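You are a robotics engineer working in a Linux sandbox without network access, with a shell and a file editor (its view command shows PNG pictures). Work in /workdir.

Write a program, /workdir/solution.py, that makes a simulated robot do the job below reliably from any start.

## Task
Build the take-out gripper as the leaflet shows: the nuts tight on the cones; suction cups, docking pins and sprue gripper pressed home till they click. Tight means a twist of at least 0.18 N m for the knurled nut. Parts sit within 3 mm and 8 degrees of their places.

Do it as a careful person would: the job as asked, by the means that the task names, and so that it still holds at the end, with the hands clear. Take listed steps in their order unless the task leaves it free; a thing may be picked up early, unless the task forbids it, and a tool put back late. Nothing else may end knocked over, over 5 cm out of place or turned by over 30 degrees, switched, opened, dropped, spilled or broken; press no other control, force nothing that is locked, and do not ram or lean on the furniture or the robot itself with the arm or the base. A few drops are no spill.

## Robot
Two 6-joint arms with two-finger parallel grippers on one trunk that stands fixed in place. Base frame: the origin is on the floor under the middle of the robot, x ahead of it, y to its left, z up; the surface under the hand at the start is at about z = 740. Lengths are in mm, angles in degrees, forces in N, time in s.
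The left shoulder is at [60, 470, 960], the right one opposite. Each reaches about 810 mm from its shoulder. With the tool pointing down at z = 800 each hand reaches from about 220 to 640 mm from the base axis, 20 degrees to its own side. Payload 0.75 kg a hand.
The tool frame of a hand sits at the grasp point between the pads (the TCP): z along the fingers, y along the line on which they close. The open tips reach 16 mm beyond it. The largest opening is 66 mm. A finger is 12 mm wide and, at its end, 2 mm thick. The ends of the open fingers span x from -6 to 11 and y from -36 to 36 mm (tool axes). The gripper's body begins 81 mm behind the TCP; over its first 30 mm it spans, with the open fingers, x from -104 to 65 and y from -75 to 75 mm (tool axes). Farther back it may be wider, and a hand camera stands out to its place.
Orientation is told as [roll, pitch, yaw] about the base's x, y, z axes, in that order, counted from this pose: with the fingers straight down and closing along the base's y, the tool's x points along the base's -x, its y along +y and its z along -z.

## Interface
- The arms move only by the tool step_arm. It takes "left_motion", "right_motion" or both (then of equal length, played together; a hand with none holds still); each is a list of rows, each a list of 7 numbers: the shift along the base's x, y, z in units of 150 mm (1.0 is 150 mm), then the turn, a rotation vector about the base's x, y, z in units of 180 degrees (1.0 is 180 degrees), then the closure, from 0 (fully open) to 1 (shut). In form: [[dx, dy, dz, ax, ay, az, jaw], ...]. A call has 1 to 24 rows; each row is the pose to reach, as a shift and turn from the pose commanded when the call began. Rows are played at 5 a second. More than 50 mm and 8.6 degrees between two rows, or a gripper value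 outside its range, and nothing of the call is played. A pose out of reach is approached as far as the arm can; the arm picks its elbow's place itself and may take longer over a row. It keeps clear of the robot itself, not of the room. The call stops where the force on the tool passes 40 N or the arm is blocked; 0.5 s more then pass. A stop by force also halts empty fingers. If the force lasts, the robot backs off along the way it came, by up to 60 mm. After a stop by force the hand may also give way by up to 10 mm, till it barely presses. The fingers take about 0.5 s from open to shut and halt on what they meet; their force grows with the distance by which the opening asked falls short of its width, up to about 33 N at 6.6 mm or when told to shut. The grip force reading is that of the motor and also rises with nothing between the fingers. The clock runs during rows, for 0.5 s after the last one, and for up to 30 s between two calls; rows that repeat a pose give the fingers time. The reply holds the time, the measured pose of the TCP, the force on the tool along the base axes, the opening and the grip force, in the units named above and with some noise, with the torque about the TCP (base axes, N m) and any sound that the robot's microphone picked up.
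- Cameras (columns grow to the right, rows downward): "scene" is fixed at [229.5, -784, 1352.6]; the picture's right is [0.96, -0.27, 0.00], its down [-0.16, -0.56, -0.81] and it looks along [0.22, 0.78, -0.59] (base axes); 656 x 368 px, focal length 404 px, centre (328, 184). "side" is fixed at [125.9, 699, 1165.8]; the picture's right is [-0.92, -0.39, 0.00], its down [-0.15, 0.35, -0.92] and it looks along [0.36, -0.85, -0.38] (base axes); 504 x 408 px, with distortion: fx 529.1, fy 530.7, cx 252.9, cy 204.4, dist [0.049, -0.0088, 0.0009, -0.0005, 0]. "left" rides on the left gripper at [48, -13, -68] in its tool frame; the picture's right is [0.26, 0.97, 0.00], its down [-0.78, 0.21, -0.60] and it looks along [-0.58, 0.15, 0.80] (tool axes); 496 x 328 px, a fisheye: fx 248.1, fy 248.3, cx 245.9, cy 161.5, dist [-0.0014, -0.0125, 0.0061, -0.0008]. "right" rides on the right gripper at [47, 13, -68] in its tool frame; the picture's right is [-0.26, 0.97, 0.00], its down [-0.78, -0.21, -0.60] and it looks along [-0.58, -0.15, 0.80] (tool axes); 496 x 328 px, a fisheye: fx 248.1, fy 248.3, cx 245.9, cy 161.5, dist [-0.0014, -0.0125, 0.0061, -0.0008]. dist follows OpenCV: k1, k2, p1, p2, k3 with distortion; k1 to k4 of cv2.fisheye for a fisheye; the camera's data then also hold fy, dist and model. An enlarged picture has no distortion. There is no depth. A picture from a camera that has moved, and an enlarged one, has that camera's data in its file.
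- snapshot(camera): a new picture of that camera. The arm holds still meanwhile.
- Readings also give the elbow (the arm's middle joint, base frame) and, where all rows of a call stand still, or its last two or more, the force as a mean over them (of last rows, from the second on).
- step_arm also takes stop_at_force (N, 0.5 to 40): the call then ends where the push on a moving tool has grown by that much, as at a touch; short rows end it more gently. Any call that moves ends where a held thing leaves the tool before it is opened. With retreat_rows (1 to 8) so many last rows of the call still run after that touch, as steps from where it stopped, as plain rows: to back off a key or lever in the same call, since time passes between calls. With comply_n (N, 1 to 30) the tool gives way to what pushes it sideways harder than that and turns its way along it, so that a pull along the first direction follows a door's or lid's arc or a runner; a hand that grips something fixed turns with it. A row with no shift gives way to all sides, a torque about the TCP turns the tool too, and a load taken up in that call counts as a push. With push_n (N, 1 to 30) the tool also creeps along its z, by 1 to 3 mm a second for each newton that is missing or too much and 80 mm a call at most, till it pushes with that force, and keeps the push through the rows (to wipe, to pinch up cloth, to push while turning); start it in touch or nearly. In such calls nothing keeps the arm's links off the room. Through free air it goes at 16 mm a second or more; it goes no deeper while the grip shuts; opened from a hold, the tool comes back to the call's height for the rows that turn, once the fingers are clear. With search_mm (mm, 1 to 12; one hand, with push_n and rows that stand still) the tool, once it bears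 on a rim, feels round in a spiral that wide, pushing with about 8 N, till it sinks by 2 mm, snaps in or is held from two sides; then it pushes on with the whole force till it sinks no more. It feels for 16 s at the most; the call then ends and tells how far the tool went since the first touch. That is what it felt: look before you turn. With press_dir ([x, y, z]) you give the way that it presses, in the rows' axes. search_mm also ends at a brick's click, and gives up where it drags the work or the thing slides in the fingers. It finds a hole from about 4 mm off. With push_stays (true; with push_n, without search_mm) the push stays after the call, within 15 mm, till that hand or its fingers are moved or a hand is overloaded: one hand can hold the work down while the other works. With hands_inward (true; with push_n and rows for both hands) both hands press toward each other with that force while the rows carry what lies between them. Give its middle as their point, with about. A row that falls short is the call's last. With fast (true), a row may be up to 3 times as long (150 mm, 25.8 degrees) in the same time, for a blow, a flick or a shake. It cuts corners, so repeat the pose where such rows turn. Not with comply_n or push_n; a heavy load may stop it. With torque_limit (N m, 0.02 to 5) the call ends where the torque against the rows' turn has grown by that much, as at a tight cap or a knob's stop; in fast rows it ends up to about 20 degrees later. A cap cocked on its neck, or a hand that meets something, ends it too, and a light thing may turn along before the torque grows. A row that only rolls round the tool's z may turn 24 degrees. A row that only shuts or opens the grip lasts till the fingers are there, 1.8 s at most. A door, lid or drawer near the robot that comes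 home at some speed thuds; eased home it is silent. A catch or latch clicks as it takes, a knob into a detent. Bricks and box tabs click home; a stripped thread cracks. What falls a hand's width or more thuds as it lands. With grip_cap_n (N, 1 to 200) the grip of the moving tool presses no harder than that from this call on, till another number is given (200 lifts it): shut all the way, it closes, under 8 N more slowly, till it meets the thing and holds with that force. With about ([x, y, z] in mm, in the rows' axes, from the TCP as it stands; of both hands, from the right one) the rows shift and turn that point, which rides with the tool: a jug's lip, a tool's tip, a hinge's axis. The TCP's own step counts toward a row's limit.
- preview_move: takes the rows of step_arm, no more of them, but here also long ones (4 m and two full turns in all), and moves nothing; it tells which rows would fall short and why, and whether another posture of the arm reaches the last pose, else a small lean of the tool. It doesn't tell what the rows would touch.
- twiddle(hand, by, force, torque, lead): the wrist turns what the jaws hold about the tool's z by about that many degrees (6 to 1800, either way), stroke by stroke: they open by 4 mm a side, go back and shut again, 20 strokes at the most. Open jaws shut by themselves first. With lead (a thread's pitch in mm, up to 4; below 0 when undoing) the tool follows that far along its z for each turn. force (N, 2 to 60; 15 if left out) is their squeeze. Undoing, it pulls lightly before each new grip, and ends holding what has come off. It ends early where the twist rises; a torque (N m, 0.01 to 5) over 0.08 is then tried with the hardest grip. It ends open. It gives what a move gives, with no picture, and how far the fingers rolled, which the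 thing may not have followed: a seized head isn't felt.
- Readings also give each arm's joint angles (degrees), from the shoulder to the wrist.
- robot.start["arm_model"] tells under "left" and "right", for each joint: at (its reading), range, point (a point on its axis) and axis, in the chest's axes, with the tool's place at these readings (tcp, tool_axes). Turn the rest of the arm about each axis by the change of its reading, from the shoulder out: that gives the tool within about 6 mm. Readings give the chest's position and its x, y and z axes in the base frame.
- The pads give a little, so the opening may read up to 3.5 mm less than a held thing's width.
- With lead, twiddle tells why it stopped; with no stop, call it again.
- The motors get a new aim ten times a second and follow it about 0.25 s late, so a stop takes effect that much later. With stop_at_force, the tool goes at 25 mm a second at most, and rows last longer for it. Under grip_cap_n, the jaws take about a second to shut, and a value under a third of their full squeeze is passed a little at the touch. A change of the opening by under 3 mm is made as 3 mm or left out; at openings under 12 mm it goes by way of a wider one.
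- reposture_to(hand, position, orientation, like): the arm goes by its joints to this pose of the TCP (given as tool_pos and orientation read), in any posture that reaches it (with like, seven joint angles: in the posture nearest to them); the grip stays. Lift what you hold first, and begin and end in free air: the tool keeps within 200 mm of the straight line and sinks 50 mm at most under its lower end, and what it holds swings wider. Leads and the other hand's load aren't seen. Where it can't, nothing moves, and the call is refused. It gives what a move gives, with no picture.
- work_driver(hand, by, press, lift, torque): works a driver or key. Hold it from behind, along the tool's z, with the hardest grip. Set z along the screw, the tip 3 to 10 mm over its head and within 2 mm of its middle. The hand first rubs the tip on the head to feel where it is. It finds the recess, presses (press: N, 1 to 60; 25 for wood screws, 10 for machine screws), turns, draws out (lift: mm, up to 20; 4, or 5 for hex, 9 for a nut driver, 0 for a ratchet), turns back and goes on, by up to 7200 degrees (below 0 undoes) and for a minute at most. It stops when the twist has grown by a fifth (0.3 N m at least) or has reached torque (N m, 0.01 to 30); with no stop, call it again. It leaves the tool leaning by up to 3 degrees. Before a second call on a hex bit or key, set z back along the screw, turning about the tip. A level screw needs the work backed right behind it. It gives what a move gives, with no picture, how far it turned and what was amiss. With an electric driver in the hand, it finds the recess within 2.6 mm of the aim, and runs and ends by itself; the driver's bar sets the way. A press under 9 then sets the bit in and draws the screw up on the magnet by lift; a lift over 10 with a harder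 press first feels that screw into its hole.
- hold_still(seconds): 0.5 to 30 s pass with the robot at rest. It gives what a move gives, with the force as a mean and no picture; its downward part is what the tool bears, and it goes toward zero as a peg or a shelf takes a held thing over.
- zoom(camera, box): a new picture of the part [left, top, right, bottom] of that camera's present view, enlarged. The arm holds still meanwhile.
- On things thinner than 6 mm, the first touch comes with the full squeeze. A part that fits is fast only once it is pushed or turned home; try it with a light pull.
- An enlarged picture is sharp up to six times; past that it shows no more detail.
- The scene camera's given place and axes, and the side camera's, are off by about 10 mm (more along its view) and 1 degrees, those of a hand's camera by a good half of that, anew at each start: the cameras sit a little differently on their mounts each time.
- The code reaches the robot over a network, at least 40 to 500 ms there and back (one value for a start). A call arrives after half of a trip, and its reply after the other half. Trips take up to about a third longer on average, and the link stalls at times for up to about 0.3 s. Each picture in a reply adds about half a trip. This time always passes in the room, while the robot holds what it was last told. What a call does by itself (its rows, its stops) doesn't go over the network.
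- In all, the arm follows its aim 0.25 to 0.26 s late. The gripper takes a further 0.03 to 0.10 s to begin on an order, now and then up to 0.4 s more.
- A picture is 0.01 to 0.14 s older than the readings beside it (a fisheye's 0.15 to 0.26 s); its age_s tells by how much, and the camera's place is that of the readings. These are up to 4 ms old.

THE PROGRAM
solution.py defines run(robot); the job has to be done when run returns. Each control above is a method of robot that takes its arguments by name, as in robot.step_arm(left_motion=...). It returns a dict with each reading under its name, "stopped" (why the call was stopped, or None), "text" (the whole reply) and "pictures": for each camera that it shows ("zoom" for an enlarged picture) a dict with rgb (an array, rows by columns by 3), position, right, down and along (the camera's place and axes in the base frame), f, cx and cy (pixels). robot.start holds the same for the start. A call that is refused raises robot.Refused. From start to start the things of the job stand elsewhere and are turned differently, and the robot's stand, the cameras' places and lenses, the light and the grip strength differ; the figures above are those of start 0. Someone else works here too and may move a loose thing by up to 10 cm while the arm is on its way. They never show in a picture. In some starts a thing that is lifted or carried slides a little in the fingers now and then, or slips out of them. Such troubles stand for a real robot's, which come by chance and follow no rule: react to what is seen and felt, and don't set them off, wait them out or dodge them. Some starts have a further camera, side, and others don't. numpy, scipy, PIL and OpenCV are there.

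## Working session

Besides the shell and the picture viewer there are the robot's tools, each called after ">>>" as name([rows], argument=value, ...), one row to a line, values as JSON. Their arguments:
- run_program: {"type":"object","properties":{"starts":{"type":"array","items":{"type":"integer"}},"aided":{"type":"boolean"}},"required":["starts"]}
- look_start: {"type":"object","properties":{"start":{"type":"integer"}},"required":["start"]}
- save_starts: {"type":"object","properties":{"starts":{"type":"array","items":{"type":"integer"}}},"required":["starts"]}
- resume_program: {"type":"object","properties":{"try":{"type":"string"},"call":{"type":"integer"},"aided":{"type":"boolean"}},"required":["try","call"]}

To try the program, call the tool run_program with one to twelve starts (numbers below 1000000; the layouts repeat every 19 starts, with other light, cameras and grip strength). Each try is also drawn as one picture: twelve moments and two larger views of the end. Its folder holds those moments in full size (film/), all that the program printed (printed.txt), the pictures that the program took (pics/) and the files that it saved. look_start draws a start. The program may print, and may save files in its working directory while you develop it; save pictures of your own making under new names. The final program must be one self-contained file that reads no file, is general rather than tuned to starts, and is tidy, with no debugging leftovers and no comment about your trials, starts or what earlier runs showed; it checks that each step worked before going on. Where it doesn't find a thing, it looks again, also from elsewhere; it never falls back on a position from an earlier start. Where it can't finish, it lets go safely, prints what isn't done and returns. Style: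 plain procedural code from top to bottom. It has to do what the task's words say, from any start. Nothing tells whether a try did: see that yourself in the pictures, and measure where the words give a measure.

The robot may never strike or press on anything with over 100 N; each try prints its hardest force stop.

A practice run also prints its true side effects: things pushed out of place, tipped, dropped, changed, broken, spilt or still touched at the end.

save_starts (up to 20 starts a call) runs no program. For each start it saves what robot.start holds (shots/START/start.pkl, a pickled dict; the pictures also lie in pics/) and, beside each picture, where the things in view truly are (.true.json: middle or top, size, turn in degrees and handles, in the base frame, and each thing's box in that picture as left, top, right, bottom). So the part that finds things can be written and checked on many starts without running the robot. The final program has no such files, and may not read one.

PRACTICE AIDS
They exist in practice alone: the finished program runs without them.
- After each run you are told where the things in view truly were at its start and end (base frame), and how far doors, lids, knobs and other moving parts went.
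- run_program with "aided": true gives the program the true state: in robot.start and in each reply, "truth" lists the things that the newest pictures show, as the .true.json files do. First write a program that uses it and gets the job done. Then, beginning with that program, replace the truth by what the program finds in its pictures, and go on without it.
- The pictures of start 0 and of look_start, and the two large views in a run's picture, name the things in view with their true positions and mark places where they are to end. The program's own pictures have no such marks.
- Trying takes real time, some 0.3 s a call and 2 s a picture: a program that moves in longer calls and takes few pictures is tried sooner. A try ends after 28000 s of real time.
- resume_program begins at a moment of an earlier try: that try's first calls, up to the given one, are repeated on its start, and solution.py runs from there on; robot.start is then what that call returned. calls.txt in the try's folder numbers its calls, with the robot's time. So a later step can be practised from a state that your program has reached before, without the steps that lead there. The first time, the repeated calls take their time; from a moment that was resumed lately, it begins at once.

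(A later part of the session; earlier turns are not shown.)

```bash
cd /workdir; cat src/d.py
```

```text
# ---------------------------------------------------------------- planning

# For each kind: the opening that passes over it, the heights at which it is gripped, the height over
# the plate at which its foot meets the stud or the hole, and the height at which it is let go.
OPENING = {"cone": 45.0, "nut": 36.0, "cup": 38.0, "sprue": 34.0, "pin": 28.0}
GRIP_HEIGHTS = {"cone": (0,), "nut": (0,), "cup": (15, 22), "sprue": (33, 50), "pin": (48, 62)}
SIDE_GRIP_HEIGHTS = {"cone": (8, 11), "nut": (8, 11), "cup": (17,), "sprue": (35, 47), "pin": (45, 60)}
ENTRY = {"cone": STUD_HEIGHT, "nut": STUD_HEIGHT, "cup": STUD_HEIGHT, "sprue": 0.0, "pin": 0.0}
HOME = {"cone": 0.0, "nut": 22.0, "cup": 46.0, "sprue": -12.0, "pin": -13.0}
THREAD_START, THREAD_PITCH = 31.0, 1.5
TIGHT_TWIST, LAST_STROKE = 0.18, rad(18)
TILTS = rad([0, 8, -8, 15, -15, 21, -21, 27, -27, 33, -33, 39, -39, 45, -45])
SPINS = np.array([about_z(angle) for angle in rad(np.arange(0, 360, 10))])
HOOK_HEIGHT = {"cone": 19.5, "nut": 11.5, "cup": 24.0}
PADS = FINGERTIP - 5 * UP
ROOMY, TIGHT, BARELY, SCRAPING = 12.0, 4.0, 0.0, -2.5
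NEVER = -1000.0


def make_grip(kind, tilt, height, aside=0.0, cost=0.0):
    """How a part sits in the hand: its foot and its axes in the tool frame."""
    R = attitude(0, tilt)
    height = max(height, 2.5 + abs(5.5 * np.sign(tilt) - aside) * abs(np.sin(tilt)) + 5 * np.cos(tilt))
    pads = FINGERTIP + (aside, 0, -10 if height > 30 else -5)
    end_on = 15 * max(-tilt - rad(12), 0) * (height > 30)       # the camera would look along the rod
    return SimpleNamespace(kind=kind, foot=pads - height * R[2], R=R.T, cost=cost + 4 * abs(tilt) + 0.2 * (tilt < 0) + end_on)


def rolled(grip, angle):
    """The grip with the fingers closing along a sloping line, which a soft part allows."""
    slope = turn(angle * np.cross([0, 1, 0], grip.R[:, 2]))
    return SimpleNamespace(kind=grip.kind, foot=PADS + slope @ (grip.foot - PADS), R=slope @ grip.R,
                           cost=grip.cost + 25 * abs(angle))


def seated(kind, foot, R):
    """The grip that the pads make of a pose: the part midway between them and, unless it is soft, square to them."""
    along = (PADS - foot) @ R[:, 2]
    middle = (foot + along * R[:, 2]) * (1, 0, 1)
    if kind != "cup":
        R = turn(np.cross(R[:, 2], R[:, 2] * (1, 0, 1))) @ R
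    return SimpleNamespace(kind=kind, foot=middle - along * R[:, 2], R=R)


def list_grips(kind):
    grips = [make_grip(kind, tilt, height, aside, 2.5 * k + abs(aside))
             for k, height in enumerate(GRIP_HEIGHTS[kind]) for tilt in TILTS for aside in (0, -2.5, 2.5)]
    angles = rad([0, 9, -9, 16, -16] if kind == "cup" else [0])
    return sorted((rolled(grip, angle) for grip in grips for angle in angles), key=lambda grip: grip.cost)


def list_side_grips(kind):
    """Grips for a part that has fallen."""
    return [SimpleNamespace(kind=kind, foot=FINGERTIP - depth * UP - height * R[2], R=R.T, cost=cost)
            for cost, depth in ((0.0, 7.0), (1.5, 3.5)) for height in SIDE_GRIP_HEIGHTS[kind]
            for R in (attitude(0, tilt) for tilt in rad(np.r_[-150:-29:6, 30:151:6]))]


GRIPS = {kind: list_grips(kind) for kind in GRIP_HEIGHTS}
SIDE_GRIPS = {kind: list_side_grips(kind) for kind in GRIP_HEIGHTS}


def tool_pose(grip, foot, R):
    """The pose of the tool that has its part at this foot with these axes."""
    axes = R @ grip.R.T
    return foot - axes @ grip.foot, axes


def make_place(kind, point, R=LEVEL, final=False, keyed=False):
    """A pose for a part, measured from the plate; where it is keyed, the turn about the part's axis matters."""
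    return SimpleNamespace(kind=kind, point=np.array(point), R=R, final=final, keyed=keyed, on_table=point[2] < -20)


def list_places():
    points = {"cone": STUDS, "nut": STUDS, "sprue": HOLES[1:2], "cup": STUDS, "pin": HOLES[::2]}
    return [make_place(kind, point + HOME[kind] * UP, final=True, keyed=kind == "sprue")
            for kind in points for point in points[kind]]


def open_places(kind):
    return [place for place in W.places if place.kind == kind and not any(part.place is place for part in W.parts)]


def place_pose(place):
    return on_plate(place.point), about_z(W.plate[3]) @ place.R


def stack_under(foot):
    return [part for part in W.parts if norm((part.foot - foot)[:2]) < 8]


def strain(hand, p, R):
    """A little for each awkward thing in a posture."""
    q = np.abs(np.degrees(joints_for(hand, p, R))).T
    return (0.05 * np.maximum(0, stretch(hand, p, R) - 565) + 0.08 * np.maximum(0, np.abs(q[4] - 66) - 38)
            + 0.002 * q[5] + 0.03 * np.maximum(0, q[5] - 145) + 0.004 * q[3])


def rate_spins(hand, grip, foot, R, rise, sunk):
    """For each spin of a grip about the part's axis: how well the hand can be there (0 is best), and its room.

    The fingertips may reach below the part's lowest point by as much as sunk gives.
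    An arm at full stretch counts as short of room, and so does a pose like one that was found blocked.
    """
    p, axes = tool_pose(grip, foot, R @ SPINS)
    able = reachable(hand, p + rise * UP, axes, UTMOST_REACH) & ((np.abs(axes[:, 2, 1]) < 0.1) | (R[2, 2] > 0.9))
    scores, room = np.full((2, len(SPINS)), NEVER)
    if able.any():
        points = placed(hand_points(OPENING[grip.kind]), p, axes)
        able &= reachable(hand, p, axes, UTMOST_REACH)
        able &= points[:, :FINGER_ENDS, 2].min(1) > foot[2] - foot_over_floor(grip.kind, R) - sunk
    if able.any():
        room[able] = np.minimum(clearance(points[able], stack_under(foot), FINGER_ENDS), ROOMY)
        for spot, pose in W.balks:
            alike = (np.abs(axes[:, :, 1] @ pose[:, 1]) > np.cos(rad(22))) & (axes[:, :, 2] @ pose[:, 2] > np.cos(rad(14)))
            room -= 5 * (alike & (np.linalg.norm(p - spot, axis=1) < 20) & able)
        scores = -(ROOMY - room) ** 2 / ROOMY - strain(hand, p, axes)
        at_ease = reachable(hand, p + rise * UP, axes) & reachable(hand, p, axes)
        room = np.where(at_ease, room, np.minimum(room, TIGHT - 1))
    return scores, room


def with_room(rating, least):
    return np.where(rating[1] >= least, rating[0], NEVER)


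def rate_taking(hand, grip, part):
    return rate_spins(hand, grip, part.foot, part.R, 40.0, -1.0)


def rate_putting(hand, grip, place):
    rise = 20.0 if place.on_table else ENTRY[place.kind] - place.point[2] + 8
    return rate_spins(hand, grip, *place_pose(place), rise, 5.0 if place.on_table else 20.0)


def plan_transfer(part, place, least, memo):
    """The best way to carry a part to a place, or just to take it up, in one grip; None if there is none."""
    def rated(rate, hand, grip, thing):
        key = hand, id(grip), id(thing)
        if key not in memo:
            memo[key] = thing, rate(hand, grip, thing)
        return with_room(memo[key][1], least)

    best = None
    for grip in (SIDE_GRIPS if has_fallen(part) else GRIPS)[part.kind]:
        if best and best.score > -grip.cost - 0.5:
            break
        for hand in HANDS:
            taking = rated(rate_taking, hand, grip, part)
            if taking.max() == NEVER:
                continue
            putting = rated(rate_putting, hand, grip, place) if place else np.zeros(len(SPINS))
            if place and place.keyed:
                putting = np.maximum(putting, np.roll(putting, len(SPINS) // 2))
            else:
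                putting = putting.max()
            scores = taking + putting - grip.cost
            if scores.max() > (best.score if best else NEVER / 2):
                p, R = tool_pose(grip, part.foot, part.R @ SPINS[scores.argmax()])
                best = SimpleNamespace(score=scores.max(), part=part, place=place, hand=hand, p=p, R=R, shift=None)
    return best


def moved(part, foot, R):
    return SimpleNamespace(**dict(vars(part), foot=foot, R=R))


def by_reach(spots):
    return sorted(spots, key=lambda spot: max(norm(place_pose(spot)[0] - shoulder) for shoulder in SHOULDER.values()))


def table_places(part, tilts=(0,)):
    """Free places on the table, those in easy reach of both arms first."""
    spots = [make_place(part.kind, (x, y, TABLE_Z - PLATE_Z + foot_over_floor(part.kind, R)), R)
             for x in np.arange(-150, 60, 20.0) for y in np.arange(-300, 301, 20.0) for R in rest_axes(tilts)]
    shapes = np.array([part_points(part.kind, *place_pose(spot)) for spot in spots])
    room = clearance(shapes, [part], shapes.shape[1])
    return by_reach(spot for spot, gap, shape in zip(spots, room, shapes) if gap > 24 and shape[:, 0].min() > 245)


def standing_places(part, keyed=False):
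    """Where a part can be stood on its way: a rod in a free hole of the plate, the others on the table."""
    if part.kind not in RODS:
        return table_places(part)[:24]
    holes = [hole for hole in HOLES if all(other is part for other in stack_under(on_plate(hole)))]
    return by_reach(make_place(part.kind, hole - 6 * UP, about_z(angle), keyed=keyed)
                    for hole in holes for angle in rad([0, 45, 90, 135] if keyed else [0]))


def best_plan(plans):
    return max(filter(None, plans), key=lambda plan: plan.score, default=None)


def plan_relay(part, spots, goals, least, memo):
    """A move to one of the spots from which the part can go on to one of the goals."""
    plans, others = [], [other for other in W.parts if other is not part]
    for spot in spots:
        first = plan_transfer(part, spot, least, memo)
        if first:
            parts, W.parts, there = W.parts, others, moved(part, *place_pose(spot))
            second = best_plan([plan_transfer(there, goal, TIGHT, memo) for goal in goals])
            W.parts = parts
            if second:
                first.score += second.score
                plans.append(first)
        if len(plans) >= (12 if part.kind in RODS or has_fallen(part) else 4):
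            break
    return best_plan(plans)


def plan_righting(part):
    """A move that stands a fallen part up or else lays it down so that the next move can; None if there is none."""
    stands, memo = standing_places(part), {}
    for least in (TIGHT, BARELY, SCRAPING):
        if plan_transfer(part, None, least, memo):
            plan = best_plan(plan_transfer(part, spot, least, memo) for spot in stands)
            plan = plan or plan_relay(part, table_places(part, REST_TILTS[part.kind][:1])[:120], stands[:3], least, memo)
            if plan:
                return plan
    return None


def hook_attitudes():
    """Tool axes at which one corner of the shut fingers is lowest, and that corner."""
    R = np.array([attitude(heading, lean) @ about_z(spin) for heading in rad(np.arange(0, 360, 10))
                  for lean in rad(np.arange(20, 61, 4)) for spin in rad(np.arange(0, 360, 10))])
    R = R[(np.abs(R[:, 2, 0]) > 0.25) & (np.abs(R[:, 2, 1]) < 0.65)]
    return R, FINGERTIP - np.column_stack([5.5 * np.sign(R[:, 2, 0]), 2 * np.clip(R[:, 2, 1] / 0.4, -1, 1), 0 * R[:, 2, 2]])


def hook_point(part):
    """Where a corner of the shut fingers gets a hold: in the mouth of a standing part, on the back of a fallen one."""
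    if has_fallen(part):
        return np.r_[middle_point(part)[:2], top_of(part) - 4]
    return part.foot + HOOK_HEIGHT[part.kind] * UP


def best_hooks(part):
    """The best poses in which a hand has a corner of its shut fingers at the part's hook point."""
    R, corner = hook_attitudes()
    p = hook_point(part) - np.einsum("nij,nj->ni", R, corner)
    fingers, hooks = hand_points(0), []
    for hand in HANDS:
        able = np.flatnonzero(reachable(hand, p + 12 * UP, R, UTMOST_REACH) & reachable(hand, p, R, UTMOST_REACH))
        able = able[plate_distance(placed(fingers[:2 * len(FINGER):7], p[able], R[able])).min(-1) > -4]
        for some in np.array_split(able, len(able) // 300 + 1) if len(able) else ():
            room = clearance(placed(fingers, p[some], R[some]), [part], FINGER_ENDS)
            scores = np.minimum(room, ROOMY) - 3 * np.abs(R[some, 2, 1]) - strain(hand, p[some], R[some]) / 2
            hooks += [SimpleNamespace(score=score, part=part, hand=hand, p=p[k], R=R[k], corner=corner[k])
                      for score, k in zip(scores, some)]
    return sorted(hooks, key=lambda hook: -hook.score)[:60]


def plan_slide(part):
    """How to draw a part over the table, out of a tight corner, with the shut fingers; None if there is no way."""
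    if floor_of(part) > TABLE_Z + 2 or not (has_fallen(part) or part.kind in HOOK_HEIGHT):
        return None
    hooks, fingers, shape, best = best_hooks(part), hand_points(0), part_points(part.kind, part.foot, part.R), None
    stand_in = "cone" if part.kind == "cone" else "nut"       # needs as much room as a part that lies
    parts, W.parts = W.parts, [other for other in W.parts if other is not part]
    for direction in rad(np.arange(0, 360, 15)):
        for length in (30, 45, 60, 80, 100, 125):
            shift = length * about_z(direction)[:, 0]
            way = np.outer(np.linspace(0, 1, length // 10 + 1), shift)
            room = clearance(shape + way[:, None], (), len(shape))
            able = [hook for hook in hooks if reachable(hook.hand, hook.p + shift + 12 * UP, hook.R, UTMOST_REACH)]
            near_edge = part.foot[0] + shift[0] < min(part.foot[0], W.plate[0] - 170) - 1
            if room.min() < min(room[0], 8) - 1 or near_edge or not able:
                break
            there = SimpleNamespace(kind=stand_in, foot=np.r_[(middle_point(part) + shift)[:2], TABLE_Z], R=LEVEL)
            taking = plan_transfer(there, None, 8.0, {})
            if taking:
                for hook in able[:12]:
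                    room = clearance(placed(fingers, hook.p + way, hook.R), (), FINGER_ENDS)
                    score = hook.score + min(room.min(), ROOMY) - min(room[0], ROOMY) - 0.015 * length + taking.score / 5
                    if best is None or score > best.score:
                        best = SimpleNamespace(**dict(vars(hook), score=score, room=room.min(), shift=shift))
                break
    W.parts = parts
    return best if best and best.room > 2 * SCRAPING else None


def outlook(part):
    """How well a part could be taken if it were left till the others of its kind are mounted."""
    mounted = [SimpleNamespace(kind=part.kind, foot=place_pose(place)[0], R=LEVEL) for place in open_places(part.kind)]
    others = [other for other in W.parts if other is part or other.kind != part.kind or not is_loose(other)]
    parts, W.parts = W.parts, others + mounted
    plan = plan_transfer(part, None, TIGHT, {})
    W.parts = parts
    return plan.score if plan else -35.0


def pair_up(kind):
    """Pairs of a loose part and its place, such that all get there with the least trouble.

    A part that is hemmed in goes first, since each mounted part leaves less room.
    """
    parts, places, memo = loose_parts(kind), open_places(kind), {}
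    plans = [[not has_fallen(part) and plan_transfer(part, place, TIGHT, memo) for place in places] for part in parts]
    scores = np.array([[plan.score if plan else -25 for plan in row] for row in plans])
    delays = [2 * outlook(part) + 4 * part.setbacks for part in parts]
    pairs = sorted(zip(*linear_sum_assignment(scores, maximize=True)), key=lambda pair: delays[pair[0]] - scores[pair])
    return [(parts[i], places[j]) for i, j in pairs]


def plan_standing(part, place):
    """A move of a standing part: straight to its place, to a resting place, or a slide; None if there is none."""
    memo, spots = {}, standing_places(part, place.keyed)

    def carry(least):
        return plan_transfer(part, place, least, memo) or plan_relay(part, spots, [place], least, memo)

    free = plan_transfer(part, None, TIGHT, memo)
    slide = None if free else plan_slide(part)
    steady = slide and part.kind != "cup"
    plan = (carry(TIGHT) if free else steady and slide.room > TIGHT and slide) or carry(2.0) or (steady and slide)
    return plan or carry(BARELY) or carry(SCRAPING) or slide


def plan_move(pairs):
    """The next move for the first pair of a part and its place for which there is one, and that pair."""
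    for part, place in pairs:
        plan = plan_righting(part) or plan_slide(part) if has_fallen(part) else plan_standing(part, place)
        if plan:
            return plan, (part, place)
    raise Trouble(f"no way was found to bring a {pairs[0][0].kind} to its place")


def plan_strokes(foot):
    """The hand, the grip and the longest sweep of spins with which a nut can be turned."""
    plans, count = [], len(SPINS)
    for tilt in TILTS:
        grip = make_grip("nut", tilt, 0, 0.0 if tilt else -1.5)
        for hand in HANDS:
            free = with_room(rate_spins(hand, grip, foot, LEVEL, 12.0, 0.0), 7.0) > -4.5
            q = joints_for(hand, *tool_pose(grip, foot, SPINS))
            joined = free & np.roll(free, 1) & (np.abs(q - np.roll(q, 1, 0)).max(1) < rad(25))
            for first in range(count):
                steps = np.argmin(np.r_[joined[(first - np.arange(30)) % count], False])
                plans.append((steps - 10 * abs(tilt) - 3 * (tilt != 0) - 0.1 * (tilt < 0), steps, hand, grip, first))
    _, steps, hand, grip, first = max((plan for plan in plans if plan[1] >= 2), key=lambda plan: plan[0], default=[0] * 5)
    if not steps:
        raise Trouble("no way was found to turn a nut")
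    return hand, grip, first * 2 * np.pi / count, steps * 2 * np.pi / count
```

```bash
cd /workdir; cat src/e.py
```

```text
# ---------------------------------------------------------------- looking about

SIGHT = unit(np.array([0.0, -0.25, 1.0]))       # in the camera's axes, a little above the fingers

# Viewpoints as swing, tilt, flip, distance; and points of the table, for the left arm, as x, y, swing.
CALIBRATION = [(-15, 0, 0, 380), (0, 5, 0, 230), (50, 15, 0, 190), (-50, 25, 0, 190), (0, 35, 0, 170), (45, 30, 1, 200)]
SURVEY = [(290, 110, 0), (570, 110, 20), (570, 350, 0), (320, 350, 0)]


def side(hand):
    return np.sign(SHOULDER[hand][1])


def viewpoint(hand, target, swing, tilt, flip, distance, lowest=0.0):
    """A free tool pose whose camera looks at the target, or None."""
    arm = W.arm[hand]
    R = attitude(bearing(hand, target) - side(hand) * rad(swing), rad(tilt), flip)
    p = target - distance * (R @ arm.mount_R @ SIGHT) - R @ arm.mount_p
    for rise in range(0, 150, 10):
        there = within_reach(hand, p + rise * UP, R)
        if there[2] > lowest and clearance(placed(hand_points(FULL_OPENING), there, R)) > 22:
            return (there, R) if reachable(hand, there, R) else None
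    return None


def in_sight(hand, p, R, points):
    """The share of the points that the hand's camera would see from a pose."""
    arm = W.arm[hand]
    eye = p + R @ arm.mount_p
    rays = points[:, None] + (eye - points)[:, None] * np.linspace(0.01, 1, 40)[None, :, None]
    hidden = np.min([plate_distance(rays), leaflet_distance(rays) + 5, box_distance(rays, DECK_CENTRE, LEVEL, DECK_HALF) + 10], 0)
    return ((hidden.min(1) > 0) & (unit(points - eye) @ (R @ arm.mount_R @ SIGHT) > np.cos(rad(27)))).mean()


def viewpoints(hand, points, distance):
    """Poses from which the points can be seen, the best first."""
    target, rated = points.mean(0), []
    for swing in (0, 30, -30, 60, -60, 90, -90):
        for tilt, flip in ((0, 0), (15, 0), (30, 0), (15, 1), (30, 1), (42, 1)):
            pose = viewpoint(hand, target, swing, tilt, flip, distance)
            if pose:
                ray = pose[0] + pose[1] @ W.arm[hand].mount_p - target
                rated.append((in_sight(hand, *pose, points) + 0.3 * unit(ray)[2] - norm(ray) / 700 - abs(swing) / 2000, pose))
    return [pose for _, pose in sorted(rated, key=lambda entry: -entry[0])]


def look_from(hand, pose):
    travel(hand, *pose, rest=2)
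    return look(hand)


def find_plate(hand):
    """Sight the plate from high up, trying other aims till it is found."""
    guess = W.plate[:3].copy()
    for dx, dy in ((0, 0), (-70, 0), (70, 0), (0, 100), (0, -100), (-70, 100), (-70, -100), (70, 100), (70, -100)):
        pose = viewpoint(hand, guess + (dx, dy, 0), *CALIBRATION[0], lowest=870)
        if pose and sight_plate(look_from(hand, pose), 70 if W.sightings else 180):
            return
    raise Trouble("the base plate was not found")


def calibrate(hand):
    """Fit an arm's error model to views of the plate, then look over its side of the table."""
    use(hand)
    find_plate(hand)
    W.leaflet = np.array([W.plate[0] + 150, W.plate[1], 0.0])
    pictures, sighted = [], 0
    for settings in CALIBRATION[1:] * 2:
        pose = viewpoint(hand, W.plate[:3], *settings, lowest=870)
        if pose and sighted < len(CALIBRATION) - 1:
            view = look_from(hand, pose)
            sighted += bool(sight_plate(view, 60 if sighted < 3 else 0) or sight_plate(view, 60))
            pictures.append((hand, view.picture))
    if sighted < 3:
        raise Trouble(f"the {hand} camera could not make out the base plate")
    for x, y, swing in SURVEY:
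        pose = viewpoint(hand, np.array([x, side(hand) * y, TABLE_Z]), swing, 0, 0, 290, lowest=870)
        if pose:
            pictures.append((hand, look_from(hand, pose).picture))
    return pictures


def survey():
    pictures = calibrate("right") + calibrate("left")
    find_leaflet(make_view(*entry) for entry in pictures)
    for entry in pictures:
        notice(make_view(*entry))
    search(list(SHAPES))


def search(kinds):
    """Look round the plate and then over the table till no part of these kinds is missing."""
    near = [on_plate(np.array([x, y, TABLE_Z - PLATE_Z])) for x, y in
            ((100, 70), (100, -70), (0, 160), (0, -160), (-105, 70), (-105, -70), (130, 200), (130, -200))]
    far = [np.array([x, y, TABLE_Z]) for y in (250, -250, 430, -430) for x in (270, 450, 630)]
    last = [W.last_seen[kind] for kind in kinds if kind in W.last_seen]
    for target in last + [on_plate(0 * UP)] * bool(last) + sorted(near + far, key=lambda p: norm(p - last[0]) if last else 0):
        if all(missing(kind) <= 0 for kind in kinds):
            break
        hand = "left" if target[1] > 0 else "right"
        log('search', hand, target, [(k, missing(k)) for k in kinds])  #D
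        use(hand)
        for pose in viewpoints(hand, circle(target + 10 * UP, 20.0, 12)[0], 240)[3 * W.vain_searches:][:1]:
            notice(look_from(hand, pose))
    W.vain_searches = W.vain_searches + 1 if any(missing(kind) > 0 for kind in kinds) else 0


def other_rest(view, part, fit):
    """A way of resting that explains the picture of a part much better than its fit does, or None."""
    if fit and fit.share > 0.7:
        return None
    middle, floor = middle_point(part), TABLE_Z if floor_of(part) < RACK_FLOOR + 5 else W.plate[2]
    others = [other for other in loose_parts(part.kind) if other is not part]
    for ray in blobs(view, part.kind, floor):
        point = on_ray(view, ray, middle[2])
        if norm(point - middle) < min([45] + [norm(point - middle_point(other)) for other in others]):
            other = part_on_ray(view, part.kind, ray, floor, True)
            if other and other.share > (fit.share + 0.15 if fit else 0.45):
                return other
    return None


def inspect(hand, part, hover):
    """Find a loose part exactly, from where the hand waits over it if it can be seen from there."""
    poses = [hover] if in_sight(hand, *hover, part_points(part.kind, part.foot, part.R)) > 0.85 else []
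    for attempt in range(4):
        poses = poses or viewpoints(hand, part_points(part.kind, part.foot, part.R), 140)[attempt // 2:8:4]
        if not poses:
            break
        view = look_from(hand, poses.pop(0))
        notice(view)
        if not any(other is part for other in W.parts):
            break
        view = open_view(view, part.kind, floor_of(part), part)
        fit = fit_resting(view, part.kind, part.foot, part.R, 6)
        other = other_rest(view, part, fit)
        log('   inspect', part.kind, part.foot, fit and (fit.foot - part.foot, round(fit.share, 2), round(fit.scale, 1), round(fit.like.seen, 2), round(fit.like.inside, 2), round(fit.like.rim, 2)), truth(part))  #D
        if other:
            log('   OTHER REST', middle_point(other), other.R[:, 2], round(other.share, 2))  #D
            part.foot, part.R = other.foot, other.R
        elif fit and fit.scale > (1.2 if attempt == 0 else 0.9) and (fit.share > 0.45 or part.kind == "pin"):
            part.foot, part.R = fit.foot, fit.R
            if part.kind != "sprue" or has_fallen(part):
                return
            angle, mark = jaw_turn(view, part.foot, LEVEL)
            log('   jaws', np.degrees(angle), mark)  #D
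            part.R = about_z(angle)
            if mark is not None or attempt >= 2:
                return
    forget(part)
    raise Trouble(f"a {part.kind} was not where it had been seen")


# ---------------------------------------------------------------- handling

HELD_GAP = {"cone": 34.2, "nut": 25.9, "cup": 22.0, "sprue": 20.6, "pin": 15.0}
FEELERS = [(0, 0), (0, 0)] + [2.0 * about_z(angle)[:2, 0] for angle in rad([0, 180, 90, 270])]


def grips_it(hand, kind):
    return abs(W.arm[hand].gap - HELD_GAP[kind]) < (6.5 if kind == "cup" else 3.0)


def hover_pose(plan):
    """Where the hand waits, with its fingertips clear of the part's top."""
    return lifted(plan.hand, plan.p, plan.R, max(top_of(plan.part) + 40 - plan.p[2], 25))


def close_in(hand, p, R, point, start=8.0):
    """Bring a point of the tool down to where a pose has it, the last stretch slowly; tells whether it got there."""
    glide(hand, p + start * UP, R, step=6)
    if norm((tool_point(hand, point) - p - R @ point)[:2]) > 3:
        glide(hand, p + (start + 5) * UP, R)
        glide(hand, p + start * UP, R, step=2)
    return creep(hand, point, p + R @ point)


def come_down(hand, p, R, start):
    """Go straight down to a pose from a height over it; a pose that turns out to be blocked is remembered."""
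    W.balks.append((p, R))
    over = p + start * UP if reachable(hand, p + start * UP, R, UTMOST_REACH) else lifted(hand, p, R, start)[0]
    glide(hand, over, R)
    settle(hand, over, R, 1.5, 2)
    arrived = close_in(hand, p, R, FINGERTIP, 12.0)
    say('down', hand, p)  #D
    if not arrived:
        relax(hand)
        if true_pose(hand)[0][2] > p[2] + 3:
            raise Trouble(f"the {hand} fingers met something on their way down")
    W.balks.pop()


def see_in_hand(view, doubt):
    """Measure how the held part sits between the fingers; doubt is by how many mm it is likely to have slid."""
    arm = W.arm[view.hand]
    kind, (p, R) = arm.held.kind, true_pose(view.hand, view.q)
    grip, soft = seated(kind, arm.grip.foot, arm.grip.R), kind == "cup"
    pinch = np.interp(arm.gap, (21.3, 25.3), (0.85, 1.0)) if soft else 1.0
    mark = find_dot(view, arm.held.foot + MARK_HEIGHT[kind] * arm.held.R[:, 2]) if soft else None

    def rate(slid, drop=0, tilt=0, roll=0):
        swing = turn(rad([roll, tilt, 0]))
        foot, axes = p + R @ (PADS + swing @ (grip.foot - PADS)) - drop * UP, R @ swing @ grip.R
        give = (4.0 if soft else 1.5 if mark is None else 6.0) * slid
        spread = [slid, 0.8, slid, rad(give if soft else 0.5), rad(give), rad(give if soft else 0.5)]
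        fit = fit_part(view, kind, foot, axes, R, spread, 2.5 * slid, pinch, mark)
        return (fit.edges.good.sum() / max(len(fit.edges.good), 30) if fit else 0.0), fit

    def merit(entry):
        """An outline tells little of a tilt, so a great change of tilt needs more evidence."""
        return entry[0] - min(0.45 * norm(np.cross(entry[1].R[:, 2], R @ grip.R[:, 2])), 0.2) if entry[1] else 0.0

    score, fit = rate(doubt)
    log('   inhand', kind, arm.grip.foot, fit and (R.T @ (fit.foot - p) - arm.grip.foot, np.degrees(turn_vector(R.T @ fit.R @ arm.grip.R.T)), round(score, 2), fit.edges.good.sum()), mark)  #D
    if score < 0.8:
        others = [rate(3.0, drop) for drop in range(-18, int(BULK[kind][1] / 2) + 1, 6)]
        others += [rate(3.0, drop, tilt) for drop in (0, -6) for tilt in (-45, -30, -15, 15, 30, 45)]
        others += [rate(2.0, 0, tilt, roll) for tilt in (-15, 0, 15) for roll in (-14, 14) if soft]
        other = max(others, key=merit)
        if other[0] > 0.6 and merit(other) > score + 0.08:
            score, fit = other
            log('   INHAND other', R.T @ (fit.foot - p) - arm.grip.foot, np.degrees(turn_vector(R.T @ fit.R @ arm.grip.R.T)), round(score, 2), truth(arm.held))  #D
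    W.dbg = score  #D
    if score < 0.5:
        return False
    grip = SimpleNamespace(kind=kind, foot=R.T @ (fit.foot - p), R=R.T @ fit.R)
    if kind == "sprue":
        end_on = unit(view.p - fit.foot - MARK_HEIGHT[kind] * fit.R[:, 2]) @ fit.R[:, 2] > np.cos(rad(35))
        angle, mark = jaw_turn(view, fit.foot, fit.R, 5.0 if end_on else 2.5)
        log('   jaws', np.degrees(angle), mark, end_on, truth(arm.held))  #D
        if mark is not None:
            fit = end_on and rate(1.5)[1] or fit
            grip = SimpleNamespace(kind=kind, foot=R.T @ (fit.foot - p), R=R.T @ fit.R @ about_z(angle))
    arm.grip, arm.held.foot, arm.held.R = grip, fit.foot, R @ grip.R
    return True


def take(plan):
    hand, part, arm = plan.hand, plan.part, W.arm[plan.hand]
    hover = hover_pose(plan)
    change_opening(hand, OPENING[part.kind])
    travel(hand, *hover)
    come_down(hand, plan.p, plan.R, hover[0][2] - plan.p[2] - 16)
    set_opening(hand, 0)
    say('shut', hand, plan.p)  #D
    if not grips_it(hand, part.kind):
        W.balks.append((plan.p, plan.R))
        set_opening(hand, OPENING[part.kind])
        raise Trouble(f"the fingers did not shut on the {part.kind}")
    p, R = true_pose(hand)
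    arm.held, arm.at_place, arm.failures = part, None, int(not plan.place.final)
    arm.grip = seated(part.kind, R.T @ (part.foot - p), R.T @ part.R)
    glide(hand, p + 20 * UP, R, step=7)
    rise(hand, 25)
    see_in_hand(look(hand), 1.5)


def slide(plan):
    """Set a corner of the shut fingers on a part's hook point and draw the part over the table."""
    hand, part = plan.hand, plan.part
    change_opening(hand, 0)
    travel(hand, *hover_pose(plan))
    bore = plan.p + plan.R @ plan.corner
    close_in(hand, plan.p + 7 * UP, plan.R, plan.corner, 6.0)
    steer(hand, plan.corner, bore + 3 * UP, 1.0)
    say('over bore', hand, plan.p)  #D
    creep(hand, plan.corner, bore, force=2.5)
    say('in bore', hand, plan.p)  #D
    shot(part.foot)  #D
    drive(hand, [joints_for(hand, plan.p, plan.R)], rest=1, free=False, push=3.0)
    say('pressing', hand, plan.p)  #D
    glide(hand, plan.p + plan.shift, plan.R, step=5, free=False, push=3.0)
    say('slid', hand, plan.p + plan.shift)  #D
    p, R = true_pose(hand)
    part.foot = part.foot + (p + R @ plan.corner - bore) * (1, 1, 0)
    shot(part.foot)  #D
    glide(hand, *lifted(hand, p, R, 8), step=3, free=False)
    rise(hand, 25)


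def foot_height(hand):
    return W.arm[hand].held.foot[2] - W.plate[2]


def press_home(hand, point, floor, hardest):
    """Push straight down, harder and harder, till there is a click or a point of the tool has sunk to a floor point."""
    before = tool_point(hand, point)
    for _ in range(0, hardest, 4):
        here = tool_point(hand, point)
        if W.clicked or here[2] < floor[2]:
            break
        nudge(hand, point, np.r_[0.5 * (floor - here)[:2], min(here[2] - before[2], 0.0)], push=4.0)
        before = here
        say(f'push {_ + 4} {tool_point(hand, point)[2] - W.plate[2]:.1f} {(floor - tool_point(hand, point))[:2]}', hand)  #D
    relax(hand)


def lead_in(hand, place, mouth):
    """Lower the held part onto its stud or into its hole, stirring it lightly on the rim; tells whether it has entered."""
    kind, foot = place.kind, W.arm[hand].grip.foot
    depth = min(ENTRY[kind] - place.point[2] + 1, 8 if kind in ("cone", "nut") else 14)
    W.clicked = False
    steer(hand, foot, mouth, 0.7)
    log('   aimed', tool_point(hand, foot) - mouth)  #D
    creep(hand, foot, mouth - 4 * UP, stride=2.0, force=1.5)
    for radius in (1.5, 2.5, 3.5, 4.5, 0):
        log(f'   entering {foot_height(hand):.1f} err', tool_point(hand, foot) - mouth, W.reply[hand + '_contact_force'], radius)  #D
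        if foot_height(hand) < ENTRY[kind] - 3.2:
            creep(hand, foot, np.r_[(mouth + tool_point(hand, foot))[:2] / 2, mouth[2] - depth], stride=3.0)
            log(f'   sunk {foot_height(hand):.1f} err', tool_point(hand, foot) - mouth, W.reply[hand + '_contact_force'])  #D
            return W.clicked or foot_height(hand) < ENTRY[kind] - 4.5
        if radius:
            stir(hand, foot, mouth, radius, 1.0)
    return False


def lead_home(hand, place, pose_at):
    """Take a part that has entered all the way down; tells whether it can be let go there."""
    kind, foot = place.kind, W.arm[hand].grip.foot
    if kind in ("cone", "nut"):
        end = THREAD_START if kind == "nut" else HOME[kind]
        glide(hand, *pose_at(end + 8), step=5, free=False)
        glide(hand, *pose_at(end - 1), step=3, free=False, rest=1)
        if foot_height(hand) > end + 1.5:
            nudge(hand, foot, 0 * UP, push=5.0)
        relax(hand)
        say(f'lowered {foot_height(hand):.1f}', hand, pose_at(end)[0])  #D
        return foot_height(hand) < end + 4
    p, R = pose_at(HOME[kind] - 3)
    press_home(hand, foot, p + R @ foot, 20 * place.final)
    return W.clicked or not place.final or (kind != "sprue" and foot_height(hand) < HOME[kind] + 5)


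def press_on_top(part):
    """Push a part that sits in its place home with the shut fingertips."""
    hand, R = part.left_by
    top = place_pose(part.place)[0] + BULK[part.kind][1] * UP
    edge = FINGERTIP - (5.5 * np.clip(R[2, 0] / 0.2, -1, 1), 0, 0)
    p, W.clicked = top - R @ edge, False
    use(hand)
    change_opening(hand, 0)
    travel(hand, *lifted(hand, p, R, 30))
    close_in(hand, p + 12 * UP, R, edge, 5.0)
    steer(hand, edge, top + 5 * UP, 1.0)
    creep(hand, edge, top - 10 * UP)
    press_home(hand, edge, top - 12 * UP, 24)
    rise(hand, 30)
    part.setbacks += 1
    height = height_in_place(confirm(hand, part), part)
    part.tight = W.clicked or (part.setbacks > 2 and height is not None and height < HOME[part.kind] + 1)
    if not part.tight:
        raise Trouble(f"a {part.kind} would not click home")


def let_go(hand, place):
    arm = W.arm[hand]
    part, arm.held = arm.held, None
    foot, part.R = place_pose(place)
    part.foot = np.r_[part.foot[:2], TABLE_Z + foot_over_floor(part.kind, part.R)] if place.on_table else foot
    part.foot[2] += (THREAD_START - HOME["nut"]) * (place.final and part.kind == "nut")
    p, R = true_pose(hand)
    if place.final:
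        part.place, part.left_by, part.setbacks = place, (hand, R), 0
        part.tight = part.kind == "cone" or (part.kind != "nut" and W.clicked)
    set_opening(hand, OPENING[part.kind])
    glide(hand, p + 12 * UP, R, step=6)
    rise(hand, max(top_of(part), 0 if place.on_table else W.plate[2] + STUD_HEIGHT) + 20 - p[2])
    if place.final:
        confirm(hand, part)


def confirm(hand, part):
    """Make sure that a part is where it was left; gives the view that shows it."""
    view = look(hand)
    height_in_place(view, part)  #D
    for attempt in range(3):
        if attempt:
            poses = viewpoints(hand, part_points(part.kind, part.foot, part.R), 160)[4 * attempt - 4:]
            view = look_from(hand, poses[0]) if poses else view
        like = likeness(view, part.kind, part.foot, part.R)
        log('   confirm', round(like.seen, 2), round(like.inside, 2))  #D
        if like.seen > 0.3 and like.inside > 0.42:
            return view
    forget(part)
    raise Trouble(f"a {part.kind} did not stay in its place")


def set_down(hand, place, pose_at):
    """Leave the held part on the table."""
    foot = W.arm[hand].grip.foot
    close_in(hand, *pose_at(place.point[2] + 3), foot)
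    creep(hand, foot, np.r_[tool_point(hand, foot)[:2], place_pose(place)[0][2] - 2], stride=1.5, force=2.5)
    say('set down', hand, pose_at(place.point[2])[0])  #D
    relax(hand)
    let_go(hand, place)


def rate_placing(hand, place, least):
    """For each spin of the held part, how well it can be left at a place."""
    scores = with_room(rate_putting(hand, W.arm[hand].grip, place), least)
    if place.keyed:
        scores[np.arange(len(SPINS)) % (len(SPINS) // 2) > 0] = NEVER
    return scores


def put(hand, place):
    """Carry the held part to a place and leave it there."""
    arm = W.arm[hand]
    entry = place.point[2] + 12 if place.on_table else ENTRY[place.kind]
    spin, offset, feelers, doubts = None, np.zeros(3), list(FEELERS), 0

    def pose_at(height):
        foot, R = place_pose(place)
        return tool_pose(arm.grip, foot + offset + (height - place.point[2]) * UP, R @ SPINS[spin])

    def choose_spin():
        scores = rate_placing(hand, place, SCRAPING)
        if scores.max() == NEVER:
            raise Trouble(f"the {place.kind} can't be brought to its place as it is held")
        return spin if spin is not None and scores[spin] > scores.max() - 3 else scores.argmax()

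    for attempt in range(len(FEELERS) + 4):
        spin = choose_spin()
        hover = lifted(hand, *pose_at(entry), 24)
        if DROP(hand, hover): raise Trouble('dropped')  #D
        view = look_from(hand, hover)
        if not (arm.gap > 6 if place.on_table else grips_it(hand, place.kind)):
            raise Trouble(f"the {place.kind} is no longer held as it was")
        seen = None if place.on_table else sight_plate(view)
        sure = see_in_hand(view, 1.0 if attempt == 0 else 2.0)
        if spin != choose_spin() or norm(lifted(hand, *pose_at(entry), 24)[0] - hover[0]) > 10:
            continue
        if place.on_table:
            return set_down(hand, place, pose_at)
        doubts += not sure
        if not sure and doubts == 1:
            continue
        if not sure and place.kind not in ("cone", "nut"):
            arm.failures += 2
            raise Trouble(f"the {place.kind} can't be made out in the fingers")
        offset = np.r_[feelers.pop(0), 0.0]
        offset += 0.7 * seeming_shift(view, seen, place.point + (entry - place.point[2]) * UP) if seen else 0
        close_in(hand, *pose_at(entry + 4), arm.grip.foot)
        p, R = pose_at(entry)
        arm.at_place = place
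        if lead_in(hand, place, p + R @ arm.grip.foot) and lead_home(hand, place, pose_at):
            return let_go(hand, place)
        arm.at_place = None
        shot(arm.held.foot)  #D
        relax(hand)
        glide(hand, *pose_at(entry + 8), step=4, free=False)
        if not feelers:
            break
    raise Trouble(f"the {place.kind} would not go into its place")


def seeming_shift(view, seen, point):
    """How far from where the model has it a point of the plate appeared in a picture."""
    return view.p + view.R @ seen.R.T @ (point - seen.p) - on_plate(point)


def height_in_place(view, part):
    """The height of a mounted part's foot over the plate, or None where it can't be made out."""
    fit = fit_part(view, part.kind, part.foot, part.R, LEVEL, [0.5, 0.5, 4.0, FIXED, FIXED, FIXED], 5)
    like = fit and likeness(view, part.kind, fit.foot, fit.R)
    log('   in place', part.kind, fit and (fit.foot - on_plate(part.place.point), round(fit.edges.good.mean(), 2), fit.edges.good.sum(), round(like.inside, 2)), truth(part))  #D
    if fit is None or fit.edges.good.sum() < 12 or fit.edges.good.mean() < 0.3 or like.inside < 0.42:
        return None
    return fit.foot[2] - W.plate[2]


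def tighten(nut):
    """Run a nut down its stud, stroke by stroke, till it sits on its cone and the fingers slip round it."""
    hand, grip, first, sweep = plan_strokes(place_pose(nut.place)[0])
    upright = abs(grip.R[0, 2]) < 0.01
    log('tighten', hand, np.degrees([np.arcsin(grip.R[0, 2]), first, sweep]))  #D

    def pose_at(spin, rise=0.0):
        return tool_pose(grip, nut.foot + rise * UP, about_z(spin))

    def swing(end, sink=0.0, **options):
        axes = true_pose(hand)[1] @ grip.R
        start = first - sweep / 2 + wrap(np.arctan2(axes[1, 0], axes[0, 0]) - first + sweep / 2)
        count = int(abs(end - start) / rad(21 if options.get("fast") else 7.3)) + 1
        way = zip(np.linspace(start, end, count + 1)[1:], np.linspace(0, -sink, count + 1)[1:])
        drive(hand, [joints_for(hand, *pose_at(*step)) for step in way], **options)

    def stroke(start, angle, **options):
        """Grip, turn and let go; gives the torque that was read at the end, or None if the turn was stopped."""
        swing(start, fast=upright)
        settle(hand, *pose_at(start), 1.3, 3)
        set_opening(hand, 0)
        if not grips_it(hand, "nut"):
            raise Trouble("the fingers did not shut on the nut")
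        sink = min(THREAD_PITCH * angle / (2 * np.pi), nut.foot[2] - W.plate[2] - HOME["nut"])
        try:
            swing(start - angle, sink, free=False, push=2.0, **options)
            torque = W.reply[hand + "_ft_torque"][2]
            nut.foot[2] -= sink
        except Trouble:
            torque = None
        say('stroke %d' % np.degrees(angle), hand, pose_at(start - angle)[0]); log('      grip', W.reply[hand + '_grip_force'], np.degrees(W.arm[hand].q[5]))  #D
        set_opening(hand, OPENING["nut"] + 4)
        return torque

    use(hand)
    change_opening(hand, OPENING["nut"] + 4)
    nut.foot[:2] = place_pose(nut.place)[0][:2]
    stud_top = W.plate[2] + STUD_HEIGHT
    sight_plate(look_from(hand, lifted(hand, *pose_at(first), stud_top + 18 - nut.foot[2])))
    come_down(hand, *pose_at(first), stud_top + 6 - nut.foot[2])
    idle, turned, seated_stalls = [], 0.0, 0
    while turned < rad(4000):
        for _ in range(int(np.ceil(rad(235) / sweep))):
            torque = stroke(first, sweep, torque_limit=0.14, fast=upright)
            turned += sweep
            if torque is None or (idle and torque > np.median(idle) + 0.14):
                torque = None
                break
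            idle.append(torque)
        height = height_in_place(look(hand), nut)
        if height is not None:
            nut.foot[2] = W.plate[2] + max(height, HOME["nut"])
        if torque is None:
            torques = [stroke(first - min(phase, sweep - LAST_STROKE), LAST_STROKE, rest=1) for phase in rad([0, 12, 24])]
            twists = [torque - np.median(idle or [0.08]) for torque in torques if torque is not None]
            log('   twists', np.round(twists, 2).tolist(), np.median(idle or [0.08]))  #D
            height = height_in_place(look(hand), nut)
            seated_stalls += height is None or height < HOME["nut"] + 2
            if seated_stalls >= (1 if max(twists, default=0) > TIGHT_TWIST + 0.04 else 3):
                nut.foot[2], nut.tight = W.plate[2] + HOME["nut"], True
                return rise(hand, stud_top + 18 - nut.foot[2])
    raise Trouble("a nut would not run down its stud")
```

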